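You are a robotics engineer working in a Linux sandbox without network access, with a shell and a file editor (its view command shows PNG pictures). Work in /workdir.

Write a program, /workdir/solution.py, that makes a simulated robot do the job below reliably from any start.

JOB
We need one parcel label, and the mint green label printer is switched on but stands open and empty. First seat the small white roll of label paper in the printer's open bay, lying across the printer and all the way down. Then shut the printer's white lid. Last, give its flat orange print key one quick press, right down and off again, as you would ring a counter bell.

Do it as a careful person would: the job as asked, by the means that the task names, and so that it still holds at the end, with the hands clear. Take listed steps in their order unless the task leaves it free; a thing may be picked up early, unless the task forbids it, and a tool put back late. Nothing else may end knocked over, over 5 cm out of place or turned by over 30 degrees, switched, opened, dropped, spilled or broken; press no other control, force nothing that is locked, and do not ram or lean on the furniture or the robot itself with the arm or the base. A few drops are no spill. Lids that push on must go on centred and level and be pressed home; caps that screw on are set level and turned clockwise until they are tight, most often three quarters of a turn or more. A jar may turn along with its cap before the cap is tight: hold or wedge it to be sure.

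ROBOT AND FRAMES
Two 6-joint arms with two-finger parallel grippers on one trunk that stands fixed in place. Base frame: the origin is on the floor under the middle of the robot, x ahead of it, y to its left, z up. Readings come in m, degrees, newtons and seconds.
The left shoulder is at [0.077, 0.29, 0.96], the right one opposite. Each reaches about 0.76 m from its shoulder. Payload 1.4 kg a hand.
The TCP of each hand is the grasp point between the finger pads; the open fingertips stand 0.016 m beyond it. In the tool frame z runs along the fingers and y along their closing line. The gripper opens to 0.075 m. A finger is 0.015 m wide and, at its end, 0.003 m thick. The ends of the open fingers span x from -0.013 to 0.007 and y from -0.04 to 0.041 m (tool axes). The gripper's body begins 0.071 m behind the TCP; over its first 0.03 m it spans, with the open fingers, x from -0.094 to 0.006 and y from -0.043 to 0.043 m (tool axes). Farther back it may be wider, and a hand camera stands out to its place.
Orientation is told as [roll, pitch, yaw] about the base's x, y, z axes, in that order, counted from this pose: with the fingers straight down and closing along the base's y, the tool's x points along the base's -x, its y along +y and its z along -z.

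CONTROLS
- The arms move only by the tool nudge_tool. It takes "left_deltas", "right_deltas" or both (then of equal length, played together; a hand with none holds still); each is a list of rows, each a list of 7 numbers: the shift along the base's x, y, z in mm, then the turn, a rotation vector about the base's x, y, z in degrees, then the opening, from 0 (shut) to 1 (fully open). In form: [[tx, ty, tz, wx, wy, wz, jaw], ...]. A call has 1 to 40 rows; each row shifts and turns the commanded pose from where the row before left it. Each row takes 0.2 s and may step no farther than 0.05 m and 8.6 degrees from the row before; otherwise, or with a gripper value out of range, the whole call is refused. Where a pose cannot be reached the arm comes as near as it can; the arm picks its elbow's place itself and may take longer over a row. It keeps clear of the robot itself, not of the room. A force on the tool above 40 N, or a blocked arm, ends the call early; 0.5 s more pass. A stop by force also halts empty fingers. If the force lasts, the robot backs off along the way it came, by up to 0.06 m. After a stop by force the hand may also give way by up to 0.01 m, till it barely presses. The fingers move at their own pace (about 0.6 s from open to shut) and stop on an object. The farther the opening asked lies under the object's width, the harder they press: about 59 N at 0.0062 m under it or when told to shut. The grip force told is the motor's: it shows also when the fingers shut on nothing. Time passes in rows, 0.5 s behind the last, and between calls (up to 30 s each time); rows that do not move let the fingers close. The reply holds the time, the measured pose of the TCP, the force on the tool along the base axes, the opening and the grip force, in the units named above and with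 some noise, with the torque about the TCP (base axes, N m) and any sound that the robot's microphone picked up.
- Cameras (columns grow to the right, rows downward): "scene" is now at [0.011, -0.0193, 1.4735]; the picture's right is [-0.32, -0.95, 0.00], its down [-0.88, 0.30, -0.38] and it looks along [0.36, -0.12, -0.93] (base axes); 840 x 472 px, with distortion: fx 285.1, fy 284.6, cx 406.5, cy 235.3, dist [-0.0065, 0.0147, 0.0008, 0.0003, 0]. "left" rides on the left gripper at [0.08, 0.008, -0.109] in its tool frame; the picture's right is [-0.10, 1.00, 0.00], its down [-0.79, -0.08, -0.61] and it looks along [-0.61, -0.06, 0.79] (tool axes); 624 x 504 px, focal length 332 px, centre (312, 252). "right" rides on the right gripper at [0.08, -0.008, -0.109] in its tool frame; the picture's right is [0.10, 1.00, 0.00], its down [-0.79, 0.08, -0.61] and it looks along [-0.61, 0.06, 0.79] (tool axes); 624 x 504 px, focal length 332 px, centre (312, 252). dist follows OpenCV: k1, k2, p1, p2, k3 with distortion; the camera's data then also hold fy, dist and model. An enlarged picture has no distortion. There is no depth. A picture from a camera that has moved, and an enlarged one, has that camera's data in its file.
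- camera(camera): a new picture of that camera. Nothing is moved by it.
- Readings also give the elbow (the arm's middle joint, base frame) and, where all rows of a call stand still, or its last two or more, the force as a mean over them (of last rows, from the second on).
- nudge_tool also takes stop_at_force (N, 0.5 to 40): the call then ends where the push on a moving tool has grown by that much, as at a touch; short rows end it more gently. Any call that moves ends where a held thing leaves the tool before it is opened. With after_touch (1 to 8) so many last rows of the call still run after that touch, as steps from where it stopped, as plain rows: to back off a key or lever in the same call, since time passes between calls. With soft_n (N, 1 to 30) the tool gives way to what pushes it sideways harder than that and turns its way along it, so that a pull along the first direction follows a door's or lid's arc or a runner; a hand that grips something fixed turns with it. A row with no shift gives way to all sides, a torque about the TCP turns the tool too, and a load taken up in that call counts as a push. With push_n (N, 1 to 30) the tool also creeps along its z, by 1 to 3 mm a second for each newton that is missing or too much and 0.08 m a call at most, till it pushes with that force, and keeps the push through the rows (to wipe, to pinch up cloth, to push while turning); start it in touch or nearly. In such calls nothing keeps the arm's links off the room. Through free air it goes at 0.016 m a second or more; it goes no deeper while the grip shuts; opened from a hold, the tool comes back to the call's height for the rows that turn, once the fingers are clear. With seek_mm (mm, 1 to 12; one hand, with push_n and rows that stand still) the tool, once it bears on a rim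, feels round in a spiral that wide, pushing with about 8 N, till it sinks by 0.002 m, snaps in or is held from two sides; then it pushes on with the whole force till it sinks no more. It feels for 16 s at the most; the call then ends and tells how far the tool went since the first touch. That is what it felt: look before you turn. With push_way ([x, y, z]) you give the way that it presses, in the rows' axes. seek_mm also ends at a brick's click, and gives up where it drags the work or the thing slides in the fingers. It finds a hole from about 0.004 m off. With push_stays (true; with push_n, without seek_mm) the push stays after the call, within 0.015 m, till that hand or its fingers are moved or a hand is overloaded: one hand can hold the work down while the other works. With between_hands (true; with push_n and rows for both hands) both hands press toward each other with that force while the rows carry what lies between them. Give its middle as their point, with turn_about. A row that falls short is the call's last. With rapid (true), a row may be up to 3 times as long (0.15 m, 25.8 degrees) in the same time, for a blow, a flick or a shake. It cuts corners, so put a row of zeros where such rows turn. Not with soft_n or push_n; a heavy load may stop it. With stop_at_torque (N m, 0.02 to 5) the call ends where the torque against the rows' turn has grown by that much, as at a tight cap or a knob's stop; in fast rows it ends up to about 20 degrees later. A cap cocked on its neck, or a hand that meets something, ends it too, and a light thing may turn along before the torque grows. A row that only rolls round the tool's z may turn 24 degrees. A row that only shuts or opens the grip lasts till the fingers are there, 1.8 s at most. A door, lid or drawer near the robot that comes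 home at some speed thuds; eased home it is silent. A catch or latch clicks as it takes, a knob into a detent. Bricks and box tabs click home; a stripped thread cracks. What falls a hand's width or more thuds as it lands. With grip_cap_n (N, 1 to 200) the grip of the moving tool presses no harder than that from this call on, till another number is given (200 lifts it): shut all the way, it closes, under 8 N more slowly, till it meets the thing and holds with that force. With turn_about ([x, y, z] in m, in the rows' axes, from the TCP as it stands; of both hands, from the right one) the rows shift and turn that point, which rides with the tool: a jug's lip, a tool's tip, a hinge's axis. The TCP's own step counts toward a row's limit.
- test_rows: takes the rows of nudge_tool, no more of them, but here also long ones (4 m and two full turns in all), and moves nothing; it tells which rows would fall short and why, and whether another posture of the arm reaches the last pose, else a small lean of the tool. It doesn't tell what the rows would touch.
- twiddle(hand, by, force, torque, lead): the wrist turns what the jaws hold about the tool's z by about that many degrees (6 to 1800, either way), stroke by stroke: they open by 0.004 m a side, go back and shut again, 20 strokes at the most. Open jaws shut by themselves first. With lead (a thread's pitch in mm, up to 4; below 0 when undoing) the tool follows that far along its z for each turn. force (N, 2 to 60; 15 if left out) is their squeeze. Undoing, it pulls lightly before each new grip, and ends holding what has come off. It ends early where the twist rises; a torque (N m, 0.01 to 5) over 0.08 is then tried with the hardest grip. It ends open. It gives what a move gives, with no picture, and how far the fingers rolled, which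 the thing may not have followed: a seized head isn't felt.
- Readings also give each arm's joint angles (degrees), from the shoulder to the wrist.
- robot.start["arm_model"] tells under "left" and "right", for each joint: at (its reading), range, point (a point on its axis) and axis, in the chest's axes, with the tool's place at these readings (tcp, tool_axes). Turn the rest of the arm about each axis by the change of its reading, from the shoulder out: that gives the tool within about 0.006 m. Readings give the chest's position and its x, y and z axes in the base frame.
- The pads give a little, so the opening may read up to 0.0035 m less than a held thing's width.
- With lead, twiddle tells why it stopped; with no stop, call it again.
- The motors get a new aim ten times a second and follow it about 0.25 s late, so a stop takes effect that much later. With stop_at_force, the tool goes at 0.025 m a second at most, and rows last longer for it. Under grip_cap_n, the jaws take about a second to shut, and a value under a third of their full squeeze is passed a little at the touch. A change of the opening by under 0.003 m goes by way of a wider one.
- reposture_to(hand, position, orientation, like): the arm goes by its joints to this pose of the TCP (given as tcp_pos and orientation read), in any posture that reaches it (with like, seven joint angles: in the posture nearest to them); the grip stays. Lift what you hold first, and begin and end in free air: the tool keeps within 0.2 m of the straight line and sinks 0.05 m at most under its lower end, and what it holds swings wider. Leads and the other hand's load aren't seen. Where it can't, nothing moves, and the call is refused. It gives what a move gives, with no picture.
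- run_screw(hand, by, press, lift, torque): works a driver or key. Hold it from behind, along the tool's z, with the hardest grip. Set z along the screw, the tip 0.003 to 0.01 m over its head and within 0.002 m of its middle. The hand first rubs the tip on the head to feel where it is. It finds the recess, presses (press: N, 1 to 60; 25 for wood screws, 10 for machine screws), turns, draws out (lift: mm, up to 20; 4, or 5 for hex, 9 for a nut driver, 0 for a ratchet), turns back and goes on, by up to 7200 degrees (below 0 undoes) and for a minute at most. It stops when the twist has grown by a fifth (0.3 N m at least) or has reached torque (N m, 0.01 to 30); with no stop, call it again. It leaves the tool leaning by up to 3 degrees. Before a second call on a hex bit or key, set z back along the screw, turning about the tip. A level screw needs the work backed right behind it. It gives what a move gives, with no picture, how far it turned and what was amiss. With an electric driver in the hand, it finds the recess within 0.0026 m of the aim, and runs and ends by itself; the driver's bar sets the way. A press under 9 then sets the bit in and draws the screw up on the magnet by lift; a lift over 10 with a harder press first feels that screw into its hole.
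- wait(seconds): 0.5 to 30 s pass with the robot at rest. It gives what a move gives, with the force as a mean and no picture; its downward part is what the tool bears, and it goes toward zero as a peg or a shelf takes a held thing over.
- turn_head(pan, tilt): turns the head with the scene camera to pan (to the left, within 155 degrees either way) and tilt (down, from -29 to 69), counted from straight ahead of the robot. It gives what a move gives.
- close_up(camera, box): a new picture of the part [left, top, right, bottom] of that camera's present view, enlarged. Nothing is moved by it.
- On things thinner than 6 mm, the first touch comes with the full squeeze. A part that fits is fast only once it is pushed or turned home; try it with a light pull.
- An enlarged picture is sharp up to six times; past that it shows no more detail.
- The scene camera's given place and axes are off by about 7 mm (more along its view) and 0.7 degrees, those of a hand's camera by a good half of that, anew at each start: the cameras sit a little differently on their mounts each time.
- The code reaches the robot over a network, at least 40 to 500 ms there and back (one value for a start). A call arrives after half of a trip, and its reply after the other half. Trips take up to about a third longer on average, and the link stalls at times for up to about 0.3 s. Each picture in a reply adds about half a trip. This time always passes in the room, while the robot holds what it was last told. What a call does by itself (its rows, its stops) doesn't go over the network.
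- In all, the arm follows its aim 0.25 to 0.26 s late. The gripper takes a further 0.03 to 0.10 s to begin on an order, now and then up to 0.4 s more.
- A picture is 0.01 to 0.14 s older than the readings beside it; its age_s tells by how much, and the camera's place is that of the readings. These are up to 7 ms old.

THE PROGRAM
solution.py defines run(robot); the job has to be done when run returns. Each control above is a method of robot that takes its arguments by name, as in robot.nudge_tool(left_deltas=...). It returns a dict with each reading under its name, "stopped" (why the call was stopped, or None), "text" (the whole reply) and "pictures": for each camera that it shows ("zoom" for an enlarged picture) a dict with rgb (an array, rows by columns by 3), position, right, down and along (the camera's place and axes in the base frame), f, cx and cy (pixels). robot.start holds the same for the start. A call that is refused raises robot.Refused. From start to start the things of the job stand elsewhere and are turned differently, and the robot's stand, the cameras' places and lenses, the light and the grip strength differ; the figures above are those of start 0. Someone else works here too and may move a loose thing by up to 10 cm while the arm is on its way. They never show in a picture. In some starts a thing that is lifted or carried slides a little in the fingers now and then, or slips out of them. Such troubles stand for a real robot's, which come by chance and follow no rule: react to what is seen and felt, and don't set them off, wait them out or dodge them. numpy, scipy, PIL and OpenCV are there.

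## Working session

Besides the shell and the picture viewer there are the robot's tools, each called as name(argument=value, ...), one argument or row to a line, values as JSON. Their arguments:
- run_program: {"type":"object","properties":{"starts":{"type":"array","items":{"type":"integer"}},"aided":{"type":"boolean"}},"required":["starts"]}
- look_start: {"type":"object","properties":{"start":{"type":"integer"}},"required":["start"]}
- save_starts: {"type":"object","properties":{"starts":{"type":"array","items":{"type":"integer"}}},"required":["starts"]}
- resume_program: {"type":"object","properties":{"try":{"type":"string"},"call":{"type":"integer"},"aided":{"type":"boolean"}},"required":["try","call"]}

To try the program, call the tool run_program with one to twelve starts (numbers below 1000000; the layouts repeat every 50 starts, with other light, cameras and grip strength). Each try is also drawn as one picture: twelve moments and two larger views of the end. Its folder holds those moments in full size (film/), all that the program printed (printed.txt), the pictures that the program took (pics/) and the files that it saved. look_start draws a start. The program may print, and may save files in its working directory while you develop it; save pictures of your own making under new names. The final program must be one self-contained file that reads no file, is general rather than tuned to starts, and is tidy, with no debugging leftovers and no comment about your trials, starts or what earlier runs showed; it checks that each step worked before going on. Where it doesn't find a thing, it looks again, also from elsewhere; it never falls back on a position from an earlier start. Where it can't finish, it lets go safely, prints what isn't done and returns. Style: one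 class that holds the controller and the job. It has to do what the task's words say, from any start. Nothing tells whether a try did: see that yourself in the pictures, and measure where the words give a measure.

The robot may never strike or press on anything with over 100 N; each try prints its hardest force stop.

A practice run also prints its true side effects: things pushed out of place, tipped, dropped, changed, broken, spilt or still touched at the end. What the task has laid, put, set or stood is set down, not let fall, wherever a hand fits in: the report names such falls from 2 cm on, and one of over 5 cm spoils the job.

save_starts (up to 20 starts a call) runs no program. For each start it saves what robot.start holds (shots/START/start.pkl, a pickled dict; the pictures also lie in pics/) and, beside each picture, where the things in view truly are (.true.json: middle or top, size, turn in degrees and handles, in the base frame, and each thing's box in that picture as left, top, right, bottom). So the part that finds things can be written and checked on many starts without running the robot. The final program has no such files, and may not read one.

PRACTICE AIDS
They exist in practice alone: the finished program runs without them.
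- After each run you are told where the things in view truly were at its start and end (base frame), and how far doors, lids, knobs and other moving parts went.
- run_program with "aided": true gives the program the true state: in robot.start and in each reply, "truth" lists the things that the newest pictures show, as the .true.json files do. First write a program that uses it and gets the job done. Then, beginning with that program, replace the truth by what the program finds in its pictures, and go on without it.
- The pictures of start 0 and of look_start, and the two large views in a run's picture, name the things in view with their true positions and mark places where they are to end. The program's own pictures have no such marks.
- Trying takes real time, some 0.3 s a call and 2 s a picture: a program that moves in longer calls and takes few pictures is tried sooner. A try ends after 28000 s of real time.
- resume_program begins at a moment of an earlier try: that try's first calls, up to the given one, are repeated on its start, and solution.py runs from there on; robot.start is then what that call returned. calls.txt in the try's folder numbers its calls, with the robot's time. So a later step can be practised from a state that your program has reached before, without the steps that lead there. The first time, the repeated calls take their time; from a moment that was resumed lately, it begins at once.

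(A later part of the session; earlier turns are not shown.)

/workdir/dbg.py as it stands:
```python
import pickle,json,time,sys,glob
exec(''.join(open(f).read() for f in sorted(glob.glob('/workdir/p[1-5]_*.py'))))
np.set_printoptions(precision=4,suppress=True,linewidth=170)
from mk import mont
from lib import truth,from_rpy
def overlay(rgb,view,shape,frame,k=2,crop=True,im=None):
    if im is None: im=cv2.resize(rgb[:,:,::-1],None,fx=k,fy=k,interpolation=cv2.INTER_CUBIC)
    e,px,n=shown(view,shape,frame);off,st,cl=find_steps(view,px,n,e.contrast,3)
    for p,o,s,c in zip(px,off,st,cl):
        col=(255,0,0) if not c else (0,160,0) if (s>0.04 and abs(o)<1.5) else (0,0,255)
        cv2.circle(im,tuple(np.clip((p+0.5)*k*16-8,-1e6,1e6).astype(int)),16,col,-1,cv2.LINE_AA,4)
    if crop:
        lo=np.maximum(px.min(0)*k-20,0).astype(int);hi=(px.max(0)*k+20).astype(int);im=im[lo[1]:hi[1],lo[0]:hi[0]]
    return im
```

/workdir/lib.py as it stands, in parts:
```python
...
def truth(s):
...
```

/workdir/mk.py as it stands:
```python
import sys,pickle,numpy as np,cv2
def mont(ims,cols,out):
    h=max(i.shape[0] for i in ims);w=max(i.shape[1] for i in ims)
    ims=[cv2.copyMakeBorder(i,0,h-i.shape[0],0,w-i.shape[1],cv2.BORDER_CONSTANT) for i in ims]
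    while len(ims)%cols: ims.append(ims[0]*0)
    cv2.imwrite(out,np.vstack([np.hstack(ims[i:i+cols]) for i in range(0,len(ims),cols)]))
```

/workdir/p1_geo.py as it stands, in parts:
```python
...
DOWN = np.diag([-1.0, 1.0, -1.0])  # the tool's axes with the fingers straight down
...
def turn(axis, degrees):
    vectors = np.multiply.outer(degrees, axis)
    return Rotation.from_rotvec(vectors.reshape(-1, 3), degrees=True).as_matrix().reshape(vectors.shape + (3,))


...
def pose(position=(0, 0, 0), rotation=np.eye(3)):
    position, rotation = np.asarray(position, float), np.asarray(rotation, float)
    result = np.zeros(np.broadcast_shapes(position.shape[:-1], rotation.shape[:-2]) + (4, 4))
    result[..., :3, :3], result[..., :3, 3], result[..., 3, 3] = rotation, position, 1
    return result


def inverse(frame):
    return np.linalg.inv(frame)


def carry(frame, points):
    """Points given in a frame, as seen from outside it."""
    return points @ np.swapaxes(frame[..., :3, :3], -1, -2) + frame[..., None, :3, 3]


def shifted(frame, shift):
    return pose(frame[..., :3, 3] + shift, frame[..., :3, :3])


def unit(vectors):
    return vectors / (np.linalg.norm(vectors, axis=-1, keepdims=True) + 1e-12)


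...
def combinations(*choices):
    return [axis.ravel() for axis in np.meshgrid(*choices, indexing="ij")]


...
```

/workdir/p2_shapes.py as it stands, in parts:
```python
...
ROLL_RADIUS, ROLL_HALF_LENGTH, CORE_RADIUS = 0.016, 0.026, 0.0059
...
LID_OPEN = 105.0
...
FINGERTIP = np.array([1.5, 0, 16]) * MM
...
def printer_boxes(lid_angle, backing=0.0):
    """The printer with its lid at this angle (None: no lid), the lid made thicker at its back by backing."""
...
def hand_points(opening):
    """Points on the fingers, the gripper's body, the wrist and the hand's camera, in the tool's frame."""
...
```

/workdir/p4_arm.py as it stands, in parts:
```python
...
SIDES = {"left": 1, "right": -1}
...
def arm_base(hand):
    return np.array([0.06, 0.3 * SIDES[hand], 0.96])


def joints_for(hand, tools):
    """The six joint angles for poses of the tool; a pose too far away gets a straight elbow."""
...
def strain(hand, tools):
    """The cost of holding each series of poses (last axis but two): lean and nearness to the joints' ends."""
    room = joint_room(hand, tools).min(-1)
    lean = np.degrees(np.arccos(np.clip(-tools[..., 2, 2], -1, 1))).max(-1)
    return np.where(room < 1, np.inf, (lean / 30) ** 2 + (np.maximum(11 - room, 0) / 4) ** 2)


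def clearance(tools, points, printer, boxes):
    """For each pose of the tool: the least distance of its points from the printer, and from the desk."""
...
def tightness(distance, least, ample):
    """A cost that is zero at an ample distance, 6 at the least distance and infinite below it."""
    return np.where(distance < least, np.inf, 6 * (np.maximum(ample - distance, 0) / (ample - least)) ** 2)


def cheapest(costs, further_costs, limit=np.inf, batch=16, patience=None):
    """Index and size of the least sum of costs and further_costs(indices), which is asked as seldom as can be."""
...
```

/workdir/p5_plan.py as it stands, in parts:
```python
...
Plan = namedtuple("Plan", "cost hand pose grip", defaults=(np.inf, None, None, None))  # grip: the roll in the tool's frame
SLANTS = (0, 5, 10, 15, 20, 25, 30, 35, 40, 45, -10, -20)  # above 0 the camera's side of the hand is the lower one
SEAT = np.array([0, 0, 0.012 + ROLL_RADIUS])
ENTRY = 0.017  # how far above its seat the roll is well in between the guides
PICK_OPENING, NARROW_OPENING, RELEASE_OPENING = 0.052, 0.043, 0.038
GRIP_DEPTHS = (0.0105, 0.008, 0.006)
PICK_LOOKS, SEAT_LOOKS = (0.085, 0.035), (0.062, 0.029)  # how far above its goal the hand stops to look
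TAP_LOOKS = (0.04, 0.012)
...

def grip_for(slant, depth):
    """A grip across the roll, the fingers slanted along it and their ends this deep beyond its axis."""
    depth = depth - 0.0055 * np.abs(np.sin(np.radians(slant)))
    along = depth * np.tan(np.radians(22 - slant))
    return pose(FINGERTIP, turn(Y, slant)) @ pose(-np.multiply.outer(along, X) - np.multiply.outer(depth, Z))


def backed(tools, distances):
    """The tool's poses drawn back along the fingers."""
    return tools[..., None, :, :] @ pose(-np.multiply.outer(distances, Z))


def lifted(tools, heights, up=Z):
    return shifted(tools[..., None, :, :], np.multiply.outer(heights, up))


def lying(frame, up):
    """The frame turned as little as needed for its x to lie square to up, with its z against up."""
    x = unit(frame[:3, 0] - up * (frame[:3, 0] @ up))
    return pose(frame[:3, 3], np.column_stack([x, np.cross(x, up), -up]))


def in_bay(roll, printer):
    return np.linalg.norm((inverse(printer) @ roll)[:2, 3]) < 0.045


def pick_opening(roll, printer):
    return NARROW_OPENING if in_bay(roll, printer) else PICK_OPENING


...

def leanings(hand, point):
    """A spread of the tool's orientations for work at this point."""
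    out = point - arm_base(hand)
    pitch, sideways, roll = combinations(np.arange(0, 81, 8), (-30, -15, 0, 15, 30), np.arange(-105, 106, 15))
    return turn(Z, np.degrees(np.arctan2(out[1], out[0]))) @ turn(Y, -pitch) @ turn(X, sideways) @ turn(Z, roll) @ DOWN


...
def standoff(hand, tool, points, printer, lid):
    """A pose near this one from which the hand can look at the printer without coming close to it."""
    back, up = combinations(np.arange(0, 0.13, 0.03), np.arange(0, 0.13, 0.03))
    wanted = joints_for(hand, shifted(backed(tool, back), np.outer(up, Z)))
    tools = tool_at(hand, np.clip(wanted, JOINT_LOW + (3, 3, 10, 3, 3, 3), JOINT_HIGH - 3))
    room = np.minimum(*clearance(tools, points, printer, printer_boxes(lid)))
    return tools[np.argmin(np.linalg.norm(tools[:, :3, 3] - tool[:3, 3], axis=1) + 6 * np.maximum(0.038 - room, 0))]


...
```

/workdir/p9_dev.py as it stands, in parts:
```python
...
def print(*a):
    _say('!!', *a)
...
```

```bash
cd /workdir && sed -n 260,500p p6_job.py; cat p9_dev.py; cat rep.py; cat t5.py; cat lib.py
```

```text
            raise Setback("the roll is not between the fingers")
        tool, view = self.tool(hand), view._replace(clear=np.ones_like(view.clear))
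        shape = roll_by_printer(self.printer, self.lid)
        fit = refine(view, shape, tool @ self.grip, (0.003, 0.0007, 0.003, 0.01, 4, 1.5))
        for along, tilts in (((-0.007, 0, 0.007), (-20, 0, 20)), ((-0.02, -0.01, 0, 0.01, 0.02), (-40, -15, 15, 40))):
            if fit.match < 0.8:
                along, down, tilt = combinations(along, (-0.005, 0, 0.006, 0.012), tilts)
                slid = pose(np.outer(along, X) + np.outer(down, Z), turn(Y, tilt))
                other = best_fit(view, shape, [fit.pose, *(tool @ self.grip @ slid)], (0.008, 0.0007, 0.008, 0.01, 10, 1.5))
                fit = other if other.count > 1.15 * fit.count and other.match > fit.match else fit
        if shows_roll(fit):
            self.grip = inverse(tool) @ fit.pose
        return shows_roll(fit)

    # ------------------------------------------------------------ the roll

    def find_roll(self):
        """Look for the roll on the desk, in the bay, behind the printer and off to the sides."""
        roll = self.spot_roll(self.overview, enlarge=True)
        behind = turn(Z, (0, 60, -60)) @ (self.printer[:3, :3].T @ unit(self.printer[:3, 3] * (1, 1, 0)))
        for point in (SEAT, *(0.03 * X + 0.11 * behind)):
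            view = self.peer_at(point) if roll is None else None
            if view is not None:
                roll = self.see_roll_in_bay(view) if point is SEAT else None
                roll = self.spot_roll(view, enlarge=False) if roll is None else roll
        if roll is None:
            self.withdraw()
            rolls = (self.spot_roll(view, enlarge=True) for view in self.head_views(HEAD_TURNS[::-1]))
            roll = next((roll for roll in rolls if roll is not None), None)
        if roll is None:
            raise Setback("the roll is not to be seen")
        return roll

    def load_roll(self):
        """Bring the roll into the bay, or else nearer to it if no hand can both take it and seat it."""
        seatings = {(hand, slant): plan_seating(hand, grip_for(slant, GRIP_DEPTHS[0]), self.printer).cost
                    for hand in SIDES for slant in SLANTS}
        takers = sorted((way for way in seatings if seatings[way] < np.inf), key=seatings.get)
        if not takers:
            raise Setback("the bay is out of reach")
        bearable = seatings[takers[0]] + RELAY_COST * (1 + self.relays) ** 2
        if not self.holder:
            roll = self.find_roll()
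            if self.seated:
                return
            picks = {way: plan_pick(*way, roll, self.printer, self.lid).cost + self.tries[way] ** 2 / 2 for way in seatings}
            way = min(seatings, key=lambda way: picks[way] + seatings[way])
            if seatings[way] > bearable or picks[way] > min(picks.values()) + RELAY_COST * (2 + self.relays):
                way = min(picks, key=lambda way: picks[way] + abs(way[1] - 10) / 20)
            self.tries[way] += 1
            self.pick(*way, roll)
        if plan_seating(self.holder, self.grip, self.printer).cost < bearable + 2:
            self.seat(self.holder)
        else:
            self.relays += 1
            self.lay_down(*takers[(self.relays - 1) % len(takers)])

    def pick(self, hand, slant, roll):
        def planned():
            return required(plan_pick(hand, slant, roll, self.printer, self.lid), "the roll cannot be grasped where it lies")

        from_bay = in_bay(roll, self.printer)
        self.travel(hand, backed(planned().pose, PICK_LOOKS)[0])
        for distance in (PICK_LOOKS[1], 0):
            if from_bay:
                roll = self.see_roll_in_bay(self.look(hand))
                if roll is None or self.seated:
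                    raise Setback("the roll does not lie as it seemed to")
            else:
                before, roll = roll, self.see_roll(self.hand_view(hand), roll)
                self.printer = shifted(self.printer, roll[:3, 3] - before[:3, 3])
            plan, self.opening[hand] = planned(), pick_opening(roll, self.printer)
            self.settle(hand, backed(plan.pose, [distance])[0], 0.0025)
        self.set_opening(hand, 0, grip_cap_n=GRIP_FORCE)
        self.holder, self.grip = hand, plan.grip
        if not self.has_roll():
            raise Setback("the fingers have missed the roll")
        self.lift(hand)
        if not self.see_grip(hand, self.hand_view(hand)):
            self.ease(hand, plan.pose)
            self.let_go(hand)
            raise Setback("the roll sits badly in the fingers")

    def let_go(self, hand):
        self.holder = None
        self.set_opening(hand, RELEASE_OPENING)
        self.lift(hand)

    def lay_down(self, taker, slant):
        """Set the roll on the desk, where the taker can grasp it with its fingers slanted so."""
        hand, spots = self.holder, free_spots(self.overview, self.printer[2, 3])
        plan = required(plan_laying(hand, self.grip, spots, taker, slant, self.printer, self.lid),
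                        "there is no place to lay the roll")
        self.travel(hand, shifted(plan.pose, 0.03 * Z) @ inverse(self.grip))
        self.see_grip(hand, self.hand_view(hand))
        for height in np.arange(0.008, -0.035, -0.007):
            if self.ease(hand, shifted(plan.pose, height * Z) @ inverse(self.grip))[2] > 0.006:
                break
        self.let_go(hand)

    def seat(self, hand):
        def above(height):
            return self.printer @ shifted(plan.pose, height * Z + aside * Y) @ inverse(self.grip)

        def offset():
            self.look(hand)
            return (inverse(self.printer) @ self.tool(hand) @ self.grip - plan.pose)[:3, 3]

        plan, aside = required(plan_seating(hand, self.grip, self.printer), "the bay is out of reach"), 0.0
        self.sight_printer(hand, above(SEAT_LOOKS[0]))
        plan = required(plan_seating(hand, self.grip, self.printer), "the bay is out of reach")
        hover, entry = np.maximum(np.array([SEAT_LOOKS[1], ENTRY]) - (plan.pose[2, 3] - SEAT[2]), 0)
        self.travel(hand, above(hover + 0.02))
        for _ in range(4):
            if (np.abs(offset() - hover * Z) < (0.003, 0.0015, 0.004)).all():
                break
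            self.move(hand, above(hover))
        for deeper in np.arange(6) * 0.001:  # a roll that rests on a guide slides off it toward the middle
            self.ease(hand, above(entry - deeper))
            off = offset()
            if off[2] < entry + 0.004 and abs(off[1]) < (0.0045 if entry else 0.002):
                break
            aside -= np.clip(0.5 * off[1], -0.002, 0.002)
        else:
            self.move(hand, above(hover + 0.02))
            raise Setback("the roll does not go in between its guides")
        aside = 0.0
        if entry:
            self.ease(hand, above(-0.001))
        self.let_go(hand)
        self.see_roll_in_bay(self.look(hand))
        if not self.seated:
            raise Setback("the roll has not settled in its seat")

    # ------------------------------------------------------------ the lid and the key

    def plan_sweep(self, hands):
        """A sweep that shuts the lid, or one that brings it half way where the whole is much harder."""
        whole = best_plan(plan_push, hands, self.printer, self.lid, 0)
        if self.lid > 70 and whole.cost > HALF_SWEEP_COST:
            half = best_plan(plan_push, hands, self.printer, self.lid, 50, limit=min(whole.cost - HALF_SWEEP_COST, 40))
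            whole = half if half.hand else whole
        return required(whole, "the lid is out of reach")

    def shut_lid(self):
        plan = self.plan_sweep(SIDES)
        hand = plan.hand
        self.sight_printer(hand, self.printer @ tip_at((0.02, 0, 0.1), plan.pose[0, :3, :3]))
        plan = self.plan_sweep([hand])
        way = self.printer @ np.concatenate([plan.pose, [shifted(plan.pose[-1], -0.004 * Z)]])
        self.set_opening(hand, 0)
        self.travel(hand, way[0])
        self.move(hand, way[1])
        self.lid = lid_limit(carry(plan.pose[-1], hand_points(0))).clip(0, self.lid)
        steps = [0.01] * (len(way) - 4) + [0.005] * 2
        self.steer(hand, np.concatenate([between(*leg) for leg in zip(way[1:], way[2:], steps)]), free=False)
        self.lift(hand)

    def tap_key(self):
        def above(height):
            return self.printer @ shifted(plan.pose, height * Z)

        def height():
            return carry(inverse(self.printer) @ self.tool(hand), hand_points(0))[:, 2].min() - KEY[2]

        plan = required(best_plan(plan_tap, SIDES, self.printer), "the print key is out of reach")
        hand = plan.hand
        self.sight_printer(hand, above(TAP_LOOKS[0]))
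        plan = required(plan_tap(hand, self.printer), "the print key is out of reach")
        self.set_opening(hand, 0)
        self.travel(hand, above(TAP_LOOKS[0]))
        self.look(hand)
        for _ in range(4):
            self.move(hand, above(2 * TAP_LOOKS[1]))
            self.move(hand, above(TAP_LOOKS[1]))
            self.look(hand)
            if np.linalg.norm((inverse(self.printer) @ self.tool(hand) - plan.pose)[:2, 3]) < 0.004:
                break
        else:
            raise Setback("the fingers do not come to rest over the print key")
        try:
            for _ in range(6):
                if height() > 0.004 and not self.tapped:
                    self.press(hand, [(-min(height() - 0.0025, 0.005), 0)])
            self.press(hand, TAP_UP if self.tapped else TAP_DOWN + TAP_UP, max(height(), 0))
        finally:
            self.move(hand, above(TAP_LOOKS[0]))
        if not self.tapped:
            raise Setback("the print key has not clicked")
        view = self.peer_at(TRAY, [hand])
        if view is not None and inked_share(view, self.printer) < 0.005:
            print("The print key has clicked, but no label is to be seen on the tray.")

    def press(self, hand, stroke, drop=0.0):
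        """Play rows of height and force, counted from this far below the present aim, and listen for the key."""
        heights, forces = np.transpose(stroke)
        leads = np.outer(forces, np.degrees(levers(hand, self.tool(hand)) / JOINT_STIFFNESS))
        try:
            self.follow(hand, tool_at(hand, joints_for(hand, lifted(self.aim[hand], heights - drop)) + leads))
        finally:
            self.tapped = self.tapped or "click" in self.reading["text"]

    # ------------------------------------------------------------ the whole

    def left_to_do(self):
        steps = ((self.seated, "seat the roll", self.load_roll), (self.lid < 4, "shut the lid", self.shut_lid),
                 (self.tapped, "press the print key", self.tap_key))
        return [(name, step) for done, name, step in steps if not done]

    def attempt(self, step):
        try:
            step()
        except (Setback, self.robot.Refused) as setback:
            print(f"Setback: {setback}.")

    def next_step(self):
        if not (self.has_roll() and self.in_sight):
            self.withdraw()
            self.survey()
        for _, step in self.left_to_do()[:1]:
            step()

    def run(self):
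        self.park_both()
        for _ in range(ROUNDS):
            if not self.tapped:
                self.attempt(self.next_step)
        if self.has_roll():
            self.attempt(lambda: self.lay_down(self.holder, 10))
        self.attempt(self.withdraw)
        for name, _ in self.left_to_do():
            print(f"Not done: {name}.")


def run(robot):
    LabelJob(robot).run()


import pickle as _pk, time as _tm
np.set_printoptions(precision=1, suppress=True, linewidth=170)
_Base = LabelJob
_LOG = []
_lines = ['']
_truth = {}
def _say(*a):
    _lines.append(' '.join(map(str, a)))
_print = print
def print(*a):
    _say('!!', *a)
_best_fit = best_fit
def best_fit(*a, **k):
    f = _best_fit(*a, **k); _lines[-1] += f' <{f.match:.2f}/{f.count}>'; return f
_inked = inked_share
def inked_share(v, p):
    s = _inked(v, p); _say('INK', round(float(s), 4)); return s
class _Robot:
    def __init__(s, r): s.r, s.start, s.Refused = r, r.start, r.Refused
    def __getattr__(s, n):
        def call(**k):
            out = getattr(s.r, n)(**k)
            if n in ('camera', 'close_up'):
                t = out.get('truth') or []
                _truth.clear(); _truth.update({x['name']: x for x in (t['things'] if isinstance(t, dict) else t)})
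            return out
        return call
class LabelJob(_Base):
    def follow(self, hand, poses, **o):
        before = self.aim[hand]
        try: super().follow(hand, poses, **o)
        finally:
            r = self.reading; t = self.tool(hand); p = poses[-1]
            _LOG.append(dict(kind='move', hand=hand, start=before, poses=np.array(poses), tool=t, opts=o, reading={k: v for k, v in r.items() if k != 'pictures'}))
            extra = [l[:110] for l in r['text'].split('\n') if not l.startswith(('left_', 'right_', 'chest', 'head', 'time', 'left joints', 'right joints', 'stops so far', 'stopped in'))]
            _say(f"  t{r['time_s']} {hand[0]} n{len(poses)} d", np.round((p[:3, 3] - before[:3, 3]) * 1e3).astype(int), 'Fz', r[hand + '_ft_force'][2], 'op', r[hand + '_opening'], 'e', round(r[hand + '_joint angles'][3]), (r['stopped'] or '')[:90], extra or '')
    def steer(self, hand, poses, *a, **k):
        m = super().steer(hand, poses, *a, **k); _lines[-1] += ' miss ' + str(m * 1e3); return m
    def zoom(self, *a, **k):
        v = super().zoom(*a, **k); self._log(v, 'zoom', None); return v
    def head_views(self, *a):
        for v in super().head_views(*a):
            self._log(v, 'head', None); yield v
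    def _log(self, v, hand, tool):
        _LOG.append(dict(kind='view', hand=hand, camera=v.camera, focal=v.focal, centre=v.centre, rgb=cv2.imencode('.png', v.rgb.round().astype(np.uint8))[1], clear=cv2.imencode('.png', v.clear)[1], tool=tool, grip=self.grip if hand == self.holder else None, lid=self.lid, t=self.reading['time_s'], printer=self.printer, truth=dict(_truth), opening=self.reading.get(hand + '_opening')))
        _say('view', sum(l['kind'] == 'view' for l in _LOG) - 1, hand, round(self.mount_match.get(hand, 0), 2) or '')
    def hand_view(self, hand):
        v = super().hand_view(hand); self._log(v, hand, self.tool(hand)); return v
    def note(self, what, f, show=True, **k):
        _LOG.append(dict(kind=what, pose=f, **k))
        if show: _lines[-1] += f' {what} {f[:3, 3] * 1e3} y{heading(f):.1f} {np.degrees(f[2, :2])}'
    def true_roll(self):
        if 'thermal label roll' in _truth and 'printer roll bay' in _truth:
            b = _truth['printer roll bay']; d = np.array(_truth['thermal label roll']['centre']) - (*b['top'][:2], 0.75)
            y = b['yaw'] - 90; y += 180 * round((heading(self.printer) - y) / 180)
            return 'true ' + str(turn(Z, -y) @ d * 1e3)
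        return ''
    def see_printer(self, hand, *a, **k):
        super().see_printer(hand, *a, **k); f = self.printer; self.note('printer', f)
        if hand != self.holder: _lines[-1] += ' tip ' + str(carry(inverse(f) @ self.tool(hand), FINGERTIP[None])[0] * 1e3)
    def see_roll(self, *a, **k):
        f = super().see_roll(*a, **k); self.note('roll', f); return f
    def see_roll_in_bay(self, *a, **k):
        f = super().see_roll_in_bay(*a, **k)
        if f is not None: self.note('seated', f, False, printer=self.printer); g = inverse(self.printer) @ f; _say('    BAY', g[:3, 3] * 1e3, np.degrees(g[[0, 2], 0]), self.seated, self.true_roll())
        return f
    def see_grip(self, hand, *a, **k):
        r = super().see_grip(hand, *a, **k); self.note('grip', self.grip); _lines[-1] += '' if r else ' UNSEEN'
        f = inverse(self.printer) @ self.tool(hand) @ self.grip; _say('    ROLL', f[:3, 3] * 1e3, np.degrees(f[[0, 2], 0]), self.true_roll()); return r
    def survey(self, *a, **k):
        super().survey(*a, **k); self.note('head printer', self.printer, lid=self.lid); _lines[-1] += f' lid {self.lid}'
    def spot_roll(self, *a, **k):
        f = super().spot_roll(*a, **k)
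        if f is not None: self.note('head roll', f)
        return f
def _wrap(name):
    def f(self, *a, **k):
        _say('==', name, *[x for x in a if isinstance(x, (str, int))]); return getattr(_Base, name)(self, *a, **k)
    setattr(LabelJob, name, f)
for _n in ('pick', 'seat', 'lay_down', 'shut_lid', 'tap_key', 'peer_at'): _wrap(_n)
def run(robot):
    job = LabelJob(_Robot(robot))
    try:
        job.run()
    finally:
        _pk.dump(_LOG, open('log.pkl', 'wb')); open('dev.txt', 'w').write('\n'.join(_lines) + '\n')
# usage: rep.py run  -> one-line digest per try
import sys,glob,re
for r in sorted(glob.glob(f'/workdir/runs/{sys.argv[1]}*'),key=lambda r:int(r.split('start')[1])):
    try: L=open(r+'/dev.txt').read().split('\n')
    except Exception: print(r,'no dev.txt'); continue
    out=[]
    for l in L:
        if l.startswith('=='): out.append(l[3:].replace('right','R').replace('left','L').replace(' ',''))
        if l.startswith('!!'): out.append('['+l[3:].replace('Setback: ','')+']')
        if l.startswith('INK'): out.append(l)
        if 'BAY' in l: out.append(re.sub(r' +',' ',l.strip()))
        if 'UNSEEN' in l: out.append('UNSEEN')
        m=re.search(r"heard: ([^']*)",l)
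        if m: out.append('<'+m.group(1)+'>')
        if 'stopped in' in l: out.append('STOP('+('force' if 'force on' in l else 'left' if 'left the' in l else 'other')+')')
        if 'out of reach' in l and not l.startswith('!!'): out.append('REACH')
    t=[l for l in L if l.startswith('  t')]
    print(r.split('start')[1],t[-1].split()[0] if t else '',' '.join(out))
from dbg import *
print(SLANTS)
for s in range(40):
    O,a,rc,ry=truth(s);P=pose(O,turn(Z,a));roll=pose(rc,turn(Z,ry))
    print(f'{s:2d} {O[0]:.2f} {O[1]:5.2f} {a:5.0f}',end=' ')
    for h in SIDES:
        S=[plan_seating(h,grip_for(sl,GRIP_DEPTHS[0]),P).cost for sl in sorted(SLANTS)]
        print('|',' '.join('%2.0f'%c if c<40 else ' .' for c in S),end=' ')
    print()
import numpy as np, cv2, pickle, json
from scipy.spatial.transform import Rotation as Ro
np.set_printoptions(precision=4,suppress=True,linewidth=150)
DOWN=np.diag([-1.,1,-1])
def rot(v): return Ro.from_rotvec(v).as_matrix()
def rz(d): return rot([0,0,np.radians(d)])
def ry(d): return rot([0,np.radians(d),0])
def rx(d): return rot([np.radians(d),0,0])
def from_rpy(o): return Ro.from_euler('xyz',o,degrees=True).as_matrix()@DOWN
def to_rpy(R): return Ro.from_matrix(R@DOWN).as_euler('xyz',degrees=True)
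def proj(p,X):
    d=np.array(X)-p['position']
    return np.stack([p['cx']+p['f']*(d@p['right'])/(d@p['along']),p['cy']+p['f']*(d@p['down'])/(d@p['along'])],-1)
LO=np.array([-148,-88,2,-88,2,-118.]);HI=np.array([173,118,175,88,178,118.])
def ik(hand,p,R):
    side=1 if hand=='left' else -1
    x,z=R[...,0],R[...,2]
    W=p-0.1663*z-0.044*x-np.array([0.06,0.3*side,0.96])
    az=np.arctan2(W[...,1],W[...,0]);c,s=np.cos(az),np.sin(az)
    zr,zt=z[...,0]*c+z[...,1]*s,-z[...,0]*s+z[...,1]*c
    pitch=np.arctan2(zr,-z[...,2])
    u=np.hypot(W[...,0],W[...,1])-0.02-0.074*np.sin(pitch);w=W[...,2]+0.074*np.cos(pitch)
    a,b=0.264,np.hypot(0.245,0.06);d=np.hypot(u,w)
    bend=np.arccos(np.clip((d*d-a*a-b*b)/(2*a*b),-1,1))
    q2=np.arctan2(u,w)-np.arctan2(b*np.sin(bend),a+b*np.cos(bend))
    q4=bend+np.arctan2(0.06,0.245)
    q5=np.pi-pitch-q2-q4
    q6=np.arcsin(zt)
    back=-np.stack([np.cos(pitch)*c,np.cos(pitch)*s,np.sin(pitch)],-1)
    q7=np.arctan2(np.sum(np.cross(back,x)*z,-1),np.sum(back*x,-1))
    return np.degrees(np.stack([-side*az,q2,q4,q5,np.pi/2+side*q6,-side*q7],-1)),a+b-d
def truth(s):
    T={}
    for c in ['left','right','scene']:
        for t in json.load(open(f'/workdir/shots/{s}/pics/000_{c}.true.json'))['things']: T[t['name']]=t
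    l=T['printer roll lid'];pc=np.array(T['label printer']['centre']);u=pc-l['pivot'];u[2]=0
    a=np.degrees(np.arctan2(u[1],u[0]));y=T['label printer']['yaw']-90;a=y+180*round((a-y)/180)
    O=(np.array(l['pivot'])+rz(a)@[0.044,0,0]+pc-rz(a)@[0.0583,0,0]+T['print key']['centre']-rz(a)@[0.077,0.028,0])/3;O[2]=0.75
    r=T['thermal label roll']
    return O,a,np.array(r['centre']),r['yaw']
```

```bash
cd /workdir && mkdir -p bak && cp p[1-9]_*.py bak/ && python3 - <<'EOF'
import re
s=open('p5_plan.py').read()
s=s.replace('''SLANTS = (0, 5, 10, 15, 20, 25, 30, 35, 40, 45, -10, -20)  # above 0 the camera's side of the hand is the lower one
SEAT = np.array([0, 0, 0.012 + ROLL_RADIUS])
ENTRY = 0.017  # how far above its seat the roll is well in between the guides
PICK_OPENING, NARROW_OPENING, RELEASE_OPENING = 0.052, 0.043, 0.038
GRIP_DEPTHS = (0.0105, 0.008, 0.006)
''','''SEAT = np.array([0, 0, 0.012 + ROLL_RADIUS])
GUIDE_TOP = 0.036
ENTRY = 0.017  # how far above its seat the roll is well in between the guides
PICK_PLAY, BAY_PLAY, RELEASE_PLAY = 0.02, 0.011, 0.006  # by how much the fingers open wider than the roll
''')
old=s[s.index('def grip_for('):s.index('def backed(')]
new='''def grips_across(slant):
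    """Grips on the roll's mantle, the fingers slanted along it; above 0 the camera's side is the lower one."""
    depth = np.array([0.0105, 0.008, 0.006]) - 0.0055 * abs(np.sin(np.radians(slant)))
    along = depth * np.tan(np.radians(22 - slant))
    return pose(FINGERTIP, turn(Y, slant)) @ pose(-np.outer(along, X) - np.outer(depth, Z))


def grips_by_ends():
    return pose(FINGERTIP + 0.002 * X + np.outer((0.002, 0.005, 0.008), Z), turn(Z, 90))


# The styles of holding the roll, the handiest first, each with its grips from the deepest to the shallowest.
GRIPS = {style: grips_by_ends() if style == "ends" else grips_across(style)
         for style in (10, 5, 15, 0, 20, "ends", 25, 30, -10, 35, 40, 45, -20)}


def by_ends(grip):
    return abs(grip[1, 0]) > 0.7


def width(grip):
    return 2 * (ROLL_HALF_LENGTH if by_ends(grip) else ROLL_RADIUS)


def leans(grip, count):
    """A spread of the angles by which the hand may lean round the roll's axis."""
    return np.linspace(-1, 1, count) * (56 if by_ends(grip) else 28)


'''
s=s.replace(old,new)
old=s[s.index('def pick_opening('):s.index('def leanings(')]
new='''def pick_opening(grip, roll, printer):
    return width(grip) + (BAY_PLAY if in_bay(roll, printer) else PICK_PLAY)


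def plan_pick(hand, style, roll, printer, lid, limit=40):
    """The tool's pose for taking the roll in this style from where it lies."""
    deepest = GRIPS[style][0]
    flip, lean, rank = combinations((0, 180), leans(deepest, 15), range(len(GRIPS[style])))
    roll, grips = lying(roll, printer[:3, 2]), GRIPS[style][rank]
    tools = roll @ pose(rotation=turn(Z, flip) @ turn(X, lean)) @ inverse(grips)
    ways = backed(tools, np.r_[0, PICK_LOOKS])
    costs = strain(hand, ways) + 1.2 * rank
    if costs.min() > limit:
        return Plan()
    points, boxes = hand_points(pick_opening(deepest, roll, printer)), printer_boxes(lid)
    over_desk = ROLL_RADIUS - (carry(tools, points) - roll[:3, 3]).dot(roll[:3, 2]).max(-1)
    best, cost = cheapest(costs + tightness(over_desk, -0.002, 0.0045), lambda chosen: tightness(
        clearance(ways[chosen], points, printer, boxes)[0].min(-1), 0.001, 0.02), limit)
    return Plan() if best is None else Plan(cost, hand, tools[best], grips[best])


def plan_laying(hand, grip, spots, taker, style, printer, lid, limit=40):
    """The roll's pose on one of the spots of the desk, where the taker can grasp it in this style."""
    spot, yaw, lean = combinations(range(len(spots)), np.arange(0, 360, 20), 0.8 * leans(grip, 5))
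    rolls = pose(spots[spot] + ROLL_RADIUS * Z, turn(Z, yaw) @ DOWN @ turn(X, lean))
    ways = backed(rolls @ inverse(grip), np.r_[0, PICK_LOOKS])
    flip, lean = combinations((0, 180), 0.6 * leans(GRIPS[style][0], 3))
    takes = rolls[2::5, None] @ pose(rotation=turn(Z, flip) @ turn(X, lean)) @ inverse(GRIPS[style][0])
    farther = shifted(takes, 0.02 * unit((takes[..., :3, 3] - arm_base(taker)) * (1, 1, 0)))
    costs = strain(hand, ways) + np.repeat(strain(taker, backed(farther, np.r_[0, PICK_LOOKS])).min(1), 5)
    points, boxes = hand_points(width(grip) + PICK_PLAY), printer_boxes(lid)

    def trouble(chosen):
        from_printer, from_desk = clearance(ways[chosen[0]], points, printer, boxes)
        taking = plan_pick(taker, style, rolls[chosen[0]], printer, lid).cost
        return np.array([tightness(from_printer.min(), 0.015, 0.035) + tightness(from_desk[0], -0.002, 0.0045) + taking / 2])

    best, cost = cheapest(costs, trouble, limit, batch=1, patience=150)
    return Plan() if best is None else Plan(cost, hand, rolls[best], grip)


def plan_seating(hand, grip, printer, limit=40):
    """Where in the printer's frame the roll is let go: on the bay's floor, or as little above it as can be."""
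    flip, lean, height = combinations((90, -90), np.arange(-12, 61, 3), np.arange(0, 0.019, 0.002))
    rolls = pose(SEAT + np.outer(height, Z), turn(Y, lean) @ turn(Z, flip) @ DOWN)
    tools = printer @ rolls @ inverse(grip)
    ways = lifted(tools, np.r_[0, SEAT_LOOKS], printer[:3, 2])
    points, boxes = hand_points(width(grip) + RELEASE_PLAY), printer_boxes(LID_OPEN, backing=0.04)
    costs = strain(hand, ways) + height / 0.005 + (height / 0.012) ** 2
    if by_ends(grip):  # the fingers do not fit in between the guides
        costs[carry(rolls @ inverse(grip), points)[..., 2].min(1) < GUIDE_TOP + 0.003] = np.inf
    else:  # a roll that is let go in the air runs off the lower finger
        costs += (height * np.sin(np.radians(lean)) / 0.001) ** 2
    best, cost = cheapest(costs, lambda chosen: tightness(
        clearance(tools[chosen], points[points[:, 2] < 0.004], printer, boxes)[0], 0, 0.006), limit)
    return Plan() if best is None else Plan(cost, hand, rolls[best], grip)


'''
s=s.replace(old,new)
s=s.replace("JOINT_LOW + (3, 3, 10, 3, 3, 3)","JOINT_LOW + (3, 3, 26, 3, 3, 3)")
open('p5_plan.py','w').write(s)
EOF
cat > t5.py <<'EOF'
from dbg import *
ST=[-20,-10,0,5,10,15,20,25,30,35,40,45,'ends']
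print(ST)
for s in range(40):
    O,a,rc,ry=truth(s);P=pose(O,turn(Z,a));roll=pose(rc,turn(Z,ry))
    print(f'{s:2d} {O[0]:.2f} {O[1]:5.2f} {a:5.0f}',end=' ')
    best=None
    for h in SIDES:
        S=[plan_seating(h,GRIPS[sl][0],P) for sl in ST]
        print('|',' '.join('%2.0f'%c.cost if c.cost<40 else ' .' for c in S),end=' ')
        for sl,c in zip(ST,S):
            if best is None or c.cost<best[1].cost: best=(sl,c)
    sl,c=best
    if c.hand:
        tool=P@c.pose@inverse(c.grip)
        print(c.hand[0],sl,'h%.0f'%((c.pose[2,3]-SEAT[2])*1e3),'l%.0f'%np.degrees(np.arcsin(-c.pose[0,2])),'e%.0f'%joints_for(c.hand,tool)[2])
    else: print()
EOF
time python3 t5.py
```

```text
[-20, -10, 0, 5, 10, 15, 20, 25, 30, 35, 40, 45, 'ends']
 0 0.55  0.03    39 |  .  .  .  .  .  .  6  2  2  3  4  5  . |  .  .  .  .  .  .  .  .  .  .  .  .  . l 25 h0 l3 e54
 1 0.55 -0.11    62 |  .  .  .  .  .  .  .  .  . 15  5  5  . |  .  .  .  .  7  2  2  1  2  3  4  5  . r 25 h0 l3 e61
 2 0.53  0.04    17 |  .  .  .  .  .  8  3  1  2  3  4  5  . |  .  .  .  .  .  .  .  .  .  .  .  .  . l 25 h0 l3 e55
 3 0.53  0.09   -64 |  .  .  . 11  4  1  1  1  2  3  4  5  7 |  .  .  .  .  .  .  .  . 11  3  4  5  . l 20 h0 l3 e57
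 4 0.44  0.15   -17 |  3  1  0  0  0  0  1  1  2  3  4  5  3 |  .  .  .  .  .  .  .  .  6  3  4  5  . l 0 h0 l3 e88
 5 0.61 -0.00   -84 |  .  .  .  .  .  .  .  .  .  . 15  7  . |  .  .  .  .  .  .  .  .  .  9  4  5  . r 40 h6 l3 e51
 6 0.53  0.13   -79 |  .  .  .  4  1  0  1  1  2  3  4  5  3 |  .  .  .  .  .  .  .  . 34 12  7  6  . l 15 h0 l3 e64
 7 0.50  0.02   -56 |  3  2  2  4  7  5  3  3  3  3  4  5  . |  .  .  .  .  .  .  1  1  2  3  4  5  . r 20 h0 l3 e56
 8 0.46  0.14   129 |  3  1  0  0  0  0  1  1  2  3  4  5  4 |  .  .  .  .  .  .  .  .  4  3  4  5  . l 0 h0 l3 e83
 9 0.67  0.01  -170 |  .  .  .  .  .  .  .  .  .  .  .  .  . |  .  .  .  .  .  .  .  .  .  .  .  .  . 
10 0.40 -0.01   -25 |  3  1  0  0  0  0  1  1  2  3  4  5  3 |  .  .  0  0  0  0  1  1  2  3  4  5  3 l 0 h0 l3 e65
11 0.58  0.08   -81 |  .  .  .  .  .  .  .  5  2  3  4  5  . |  .  .  .  .  .  .  .  .  . 23 10  6  . l 30 h0 l3 e55
12 0.48 -0.09   112 |  6  5  6 10 13 11  9  6  6  5  6  6  5 |  .  .  2  0  0  0  1  1  2  3  4  5  3 r 5 h0 l3 e61
13 0.62  0.03   125 | 24  .  .  .  .  .  . 40 33 22 21 20  6 |  .  .  .  .  .  .  .  .  .  .  .  6  . r 45 h8 l3 e51
14 0.47  0.05   105 |  .  9  1  0  0  0  1  1  2  3  4  5  4 |  .  .  .  .  .  6  2  1  2  3  4  5  . l 5 h0 l3 e62
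15 0.48  0.15    51 |  .  .  0  0  0  0  1  1  2  3  4  5  3 |  .  .  .  .  .  .  .  .  .  .  .  .  . l 0 h0 l3 e61
16 0.50 -0.05    97 |  .  .  . 26 14  8  4  2  2  3  4  5  5 |  .  .  .  .  2  0  1  1  2  3  4  5  6 r 15 h0 l3 e59
17 0.50  0.19   -71 |  .  .  0  0  0  0  1  1  2  3  4  5  3 |  .  .  .  .  .  .  .  .  .  . 22 10  . l 5 h0 l3 e67
18 0.48  0.08  -125 |  .  .  2  0  0  0  1  1  2  3  4  5  3 | 12  8  6  8 10  9  9  9  9  9 11 14  4 l 5 h0 l3 e60
19 0.46  0.10   -39 |  3  1  0  0  0  0  1  1  2  3  4  5  3 |  .  .  .  .  .  .  .  2  2  3  4  5  . l 0 h0 l3 e77
20 0.49  0.14  -150 |  .  4  0  0  0  0  1  1  2  3  4  5  4 |  .  . 35  .  .  .  .  .  .  .  .  .  5 l 0 h0 l3 e64
21 0.47 -0.02   -17 |  3  2  1  3  6  4  3  3  3  3  4  5  . |  .  . 17  3  1  0  1  1  2  3  4  5  3 r 15 h0 l3 e63
22 0.56 -0.03    50 |  .  .  .  .  .  .  .  .  4  3  4  5  . | 13 21  .  .  .  .  .  .  .  . 13 11  . l 35 h4 l3 e59
23 0.50  0.07  -157 |  .  .  4  1  0  0  1  1  2  3  4  5  4 | 12  9  9 11 14 12 12 10  9 10 11 13  5 l 10 h0 l3 e61
24 0.60 -0.05  -164 |  .  .  .  .  .  .  .  .  . 38 16 12  . |  . 34 22 23 28 28 27 28 33 39 35  .  5 r ends h12 l36 e61
25 0.49  0.07    31 |  .  .  8  1  0  0  1  1  2  3  4  5  3 |  .  .  .  .  .  .  .  .  .  .  .  .  . l 10 h0 l3 e60
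26 0.61  0.09  -117 |  .  .  .  .  .  .  .  .  2  3  4  5  . |  .  .  .  .  .  .  .  .  .  .  .  .  . l 30 h0 l3 e54
27 0.52  0.20   150 |  3  1  0  0  0  0  1  1  2  3  4  5  4 |  .  .  .  .  .  .  .  .  .  .  .  .  . l 0 h0 l3 e70
28 0.58  0.01   -69 |  .  .  .  .  .  .  .  .  . 16  9  6  . |  .  .  .  .  .  .  .  .  8  3  4  5  . r 35 h4 l3 e55
29 0.46  0.03   -31 |  3  1  0  0  0  1  1  1  2  3  5  6  3 |  .  .  .  .  5  1  1  1  2  3  4  5  . l 0 h0 l3 e57
30 0.60  0.13   116 |  .  .  .  . 20 11  6  3  2  3  4  5  5 |  .  .  .  .  .  .  .  .  .  .  .  .  . l 30 h0 l3 e57
31 0.55 -0.01   -22 |  .  .  .  .  .  .  .  .  .  .  .  .  . |  .  .  .  .  .  .  .  6  3  3  4  5  . r 30 h0 l3 e51
32 0.50  0.11    99 |  .  .  1  0  0  0  1  1  2  3  4  5  4 |  .  .  .  .  .  .  .  .  .  8  4  5  . l 5 h0 l3 e61
33 0.70 -0.01  -161 |  .  .  .  .  .  .  .  .  .  .  .  .  . |  .  .  .  .  .  .  .  .  .  .  .  .  . 
34 0.52  0.12   -13 |  3  1  0  0  1  1  2  2  2  3  4  6  3 |  .  .  .  .  .  .  .  .  .  . 10  6  . l 0 h0 l-0 e59
35 0.47  0.09   -52 |  3  1  0  0  0  0  1  1  2  3  4  5  3 |  .  .  .  .  .  .  .  1  2  3  4  5  . l 0 h0 l3 e61
36 0.52  0.24   -95 |  .  .  1  0  0  0  1  1  2  3  4  5  3 |  .  .  .  .  .  .  .  .  .  .  .  .  . l 5 h0 l3 e64
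37 0.61  0.10   139 | 14 11 12 15 20 18 15 13 10 11 11 13  5 |  .  .  .  .  .  .  .  .  .  .  . 31  . l ends h12 l33 e57
38 0.45  0.10     2 |  3  1  0  0  0  0  1  1  2  3  4  5  3 |  .  .  .  .  .  . 12  5  3  3  4  5  . l 0 h0 l3 e70
39 0.50  0.19   -43 |  3  2  0  0  0  0  1  1  2  3  4  5  3 |  .  .  .  .  .  .  .  .  .  .  .  7  . l 0 h0 l3 e63
real	0m39.768s
user	0m37.573s
sys	0m0.850s
```

```bash
cd /workdir && cat dbg.py && cat > t6.py <<'EOF'
from dbg import *
np.set_printoptions(precision=1,suppress=True,linewidth=170)
for s in (9,33,13,31,5):
    O,a,rc,ry=truth(s);P=pose(O,turn(Z,a))
    for h in SIDES:
        grip=GRIPS['ends'][0]
        print(s,h,O,a, 'reach dir',np.degrees(np.arctan2(*(O-arm_base(h))[1::-1])))
        for flip in (90,-90):
          for lean in range(-72,75,6):
            roll=pose(SEAT+0.014*Z,turn(Y,lean)@turn(Z,flip)@DOWN)
            tool=P@roll@inverse(grip)
            ways=lifted(tool,np.r_[0,SEAT_LOOKS],Z)
            pts=hand_points(0.058)
            st=strain(h,ways)
            if st<60: print('  ',flip,lean,'strain %.1f'%st,joints_for(h,ways)[:2].round(),'clear %.1f'%(1e3*clearance(tool[None],pts[pts[:,2]<0.004],P,printer_boxes(LID_OPEN,0.04))[0][0]),'tip %.1f'%(1e3*carry(roll@inverse(grip),pts)[:,2].min()) ) if 0 else print('  ',flip,lean,'strain %.1f'%st,joints_for(h,ways)[0].round(),joints_for(h,ways)[1,2].round(),'clear %.1f'%(1e3*clearance(tool[None],pts[pts[:,2]<0.004],P,printer_boxes(LID_OPEN,0.04))[0][0]),'tip %.1f'%(1e3*carry(roll@inverse(grip),pts)[:,2].min()))
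EOF
python3 t6.py
```

```text
import pickle,json,time,sys,glob
exec(''.join(open(f).read() for f in sorted(glob.glob('/workdir/p[1-5]_*.py'))))
np.set_printoptions(precision=4,suppress=True,linewidth=170)
from mk import mont
from lib import truth,from_rpy
def overlay(rgb,view,shape,frame,k=2,crop=True,im=None):
    if im is None: im=cv2.resize(rgb[:,:,::-1],None,fx=k,fy=k,interpolation=cv2.INTER_CUBIC)
    e,px,n=shown(view,shape,frame);off,st,cl=find_steps(view,px,n,e.contrast,3)
    for p,o,s,c in zip(px,off,st,cl):
        col=(255,0,0) if not c else (0,160,0) if (s>0.04 and abs(o)<1.5) else (0,0,255)
        cv2.circle(im,tuple(np.clip((p+0.5)*k*16-8,-1e6,1e6).astype(int)),16,col,-1,cv2.LINE_AA,4)
    if crop:
        lo=np.maximum(px.min(0)*k-20,0).astype(int);hi=(px.max(0)*k+20).astype(int);im=im[lo[1]:hi[1],lo[0]:hi[0]]
    return im
9 left [0.7 0.  0.8] -170.0 reach dir -25.23330961564401
   90 54 strain 9.4 [ 32.  75.  36.  23. 123.  28.] 25.0 clear 5.7 tip 22.1
   90 60 strain 4.3 [ 33.  71.  51.   7. 126.  25.] 47.0 clear 1.5 tip 6.5
   90 66 strain 4.8 [ 34.  69.  60.  -7. 129.  22.] 58.0 clear -1.2 tip -8.7
   90 72 strain 5.8 [ 35.  69.  66. -20. 132.  17.] 66.0 clear -5.9 tip -23.4
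9 right [0.7 0.  0.8] -170.0 reach dir 27.223973432072594
   90 54 strain 4.0 [ 31.  70.  49.   9. 107.  13.] 43.0 clear 5.7 tip 22.1
   90 60 strain 4.0 [ 31.  67.  61.  -6. 108.  11.] 58.0 clear 1.5 tip 6.5
   90 66 strain 4.8 [ 32.  65.  69. -19. 110.   9.] 68.0 clear -1.2 tip -8.7
   90 72 strain 5.8 [ 32.  66.  75. -31. 111.   7.] 75.0 clear -5.9 tip -23.4
33 left [ 0.7 -0.   0.8] -161.0 reach dir -25.90683343005809
33 right [ 0.7 -0.   0.8] -161.0 reach dir 24.493911690871105
   90 54 strain 5.8 [26. 74. 42. 11. 95.  4.] 35.0 clear 5.7 tip 22.1
   90 60 strain 4.0 [26. 69. 56. -5. 96.  3.] 53.0 clear 1.5 tip 6.5
   90 66 strain 4.8 [ 26.  67.  65. -18.  96.   3.] 64.0 clear -1.2 tip -8.7
   90 72 strain 5.8 [ 26.  67.  71. -31.  97.   2.] 72.0 clear -5.9 tip -23.4
13 left [0.6 0.  0.8] 125.0 reach dir -25.43213674043306
   90 42 strain 3.0 [ 21.  65.  51.  28.  68. -27.] 42.0 clear 12.7 tip 41.1
   90 48 strain 2.6 [ 20.  60.  64.  14.  65. -25.] 58.0 clear 9.6 tip 37.9
   90 54 strain 3.2 [ 19.  57.  73.   1.  62. -23.] 69.0 clear 5.7 tip 22.1
   90 60 strain 4.0 [ 18.  56.  81. -11.  59. -21.] 78.0 clear 1.5 tip 6.5
   90 66 strain 4.8 [ 17.  57.  86. -23.  56. -18.] 85.0 clear -1.2 tip -8.7
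   90 72 strain 5.8 [ 16.  58.  90. -36.  53. -14.] 91.0 clear -5.9 tip -23.4
13 right [0.6 0.  0.8] 125.0 reach dir 30.460482415743385
31 left [ 0.5 -0.   0.8] -22.0 reach dir -32.57605792118944
   -90 -72 strain 5.8 [ 37.  49. 113. -54. 104.   5.] 114.0 clear -19.0 tip -23.4
   -90 -66 strain 4.8 [ 36.  47. 110. -42. 103.   6.] 109.0 clear -18.4 tip -8.7
   -90 -60 strain 4.0 [ 36.  45. 105. -30. 102.   7.] 103.0 clear -20.2 tip 6.5
   -90 -54 strain 3.2 [ 35.  45.  99. -17. 101.   8.] 96.0 clear -21.4 tip 22.1
   -90 -48 strain 2.6 [ 35.  46.  91.  -5. 100.   9.] 87.0 clear -20.1 tip 37.9
   -90 -42 strain 2.0 [34. 49. 83.  7. 98.  9.] 77.0 clear -13.7 tip 41.1
   -90 -36 strain 1.4 [34. 53. 72. 20. 97. 10.] 65.0 clear -4.1 tip 41.6
   -90 -30 strain 1.1 [34. 59. 58. 34. 96. 10.] 49.0 clear 4.9 tip 42.0
31 right [ 0.5 -0.   0.8] -22.0 reach dir 30.71275190816337
   -90 -72 strain 5.8 [ 46.  56.  89. -14. 152.  37.] 88.0 clear -19.0 tip -23.4
   -90 -66 strain 4.8 [ 45.  55.  84.  -1. 147.  43.] 82.0 clear -18.4 tip -8.7
   -90 -60 strain 4.0 [ 43.  55.  80.  10. 142.  47.] 76.0 clear -20.2 tip 6.5
   -90 -54 strain 3.2 [ 42.  55.  74.  19. 137.  50.] 70.0 clear -21.4 tip 22.1
   -90 -48 strain 2.6 [ 40.  56.  68.  28. 131.  52.] 62.0 clear -20.1 tip 37.9
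   -90 -42 strain 2.0 [ 38.  58.  61.  36. 126.  53.] 54.0 clear -13.7 tip 41.1
   -90 -36 strain 2.4 [ 37.  62.  53.  45. 120.  53.] 42.0 clear -4.1 tip 41.6
5 left [ 0.6 -0.   0.8] -84.0 reach dir -28.641166597315223
   -90 -72 strain 5.8 [ 15.  72.  56.   5.  27. -39.] 54.0 clear -19.0 tip -23.4
   -90 -66 strain 5.5 [ 16.  73.  48.  19.  32. -45.] 44.0 clear -18.4 tip -8.7
   -90 -60 strain 8.8 [ 17.  75.  38.  33.  37. -49.] 28.0 clear -20.2 tip 6.5
5 right [ 0.6 -0.   0.8] -84.0 reach dir 28.154988950880508
```

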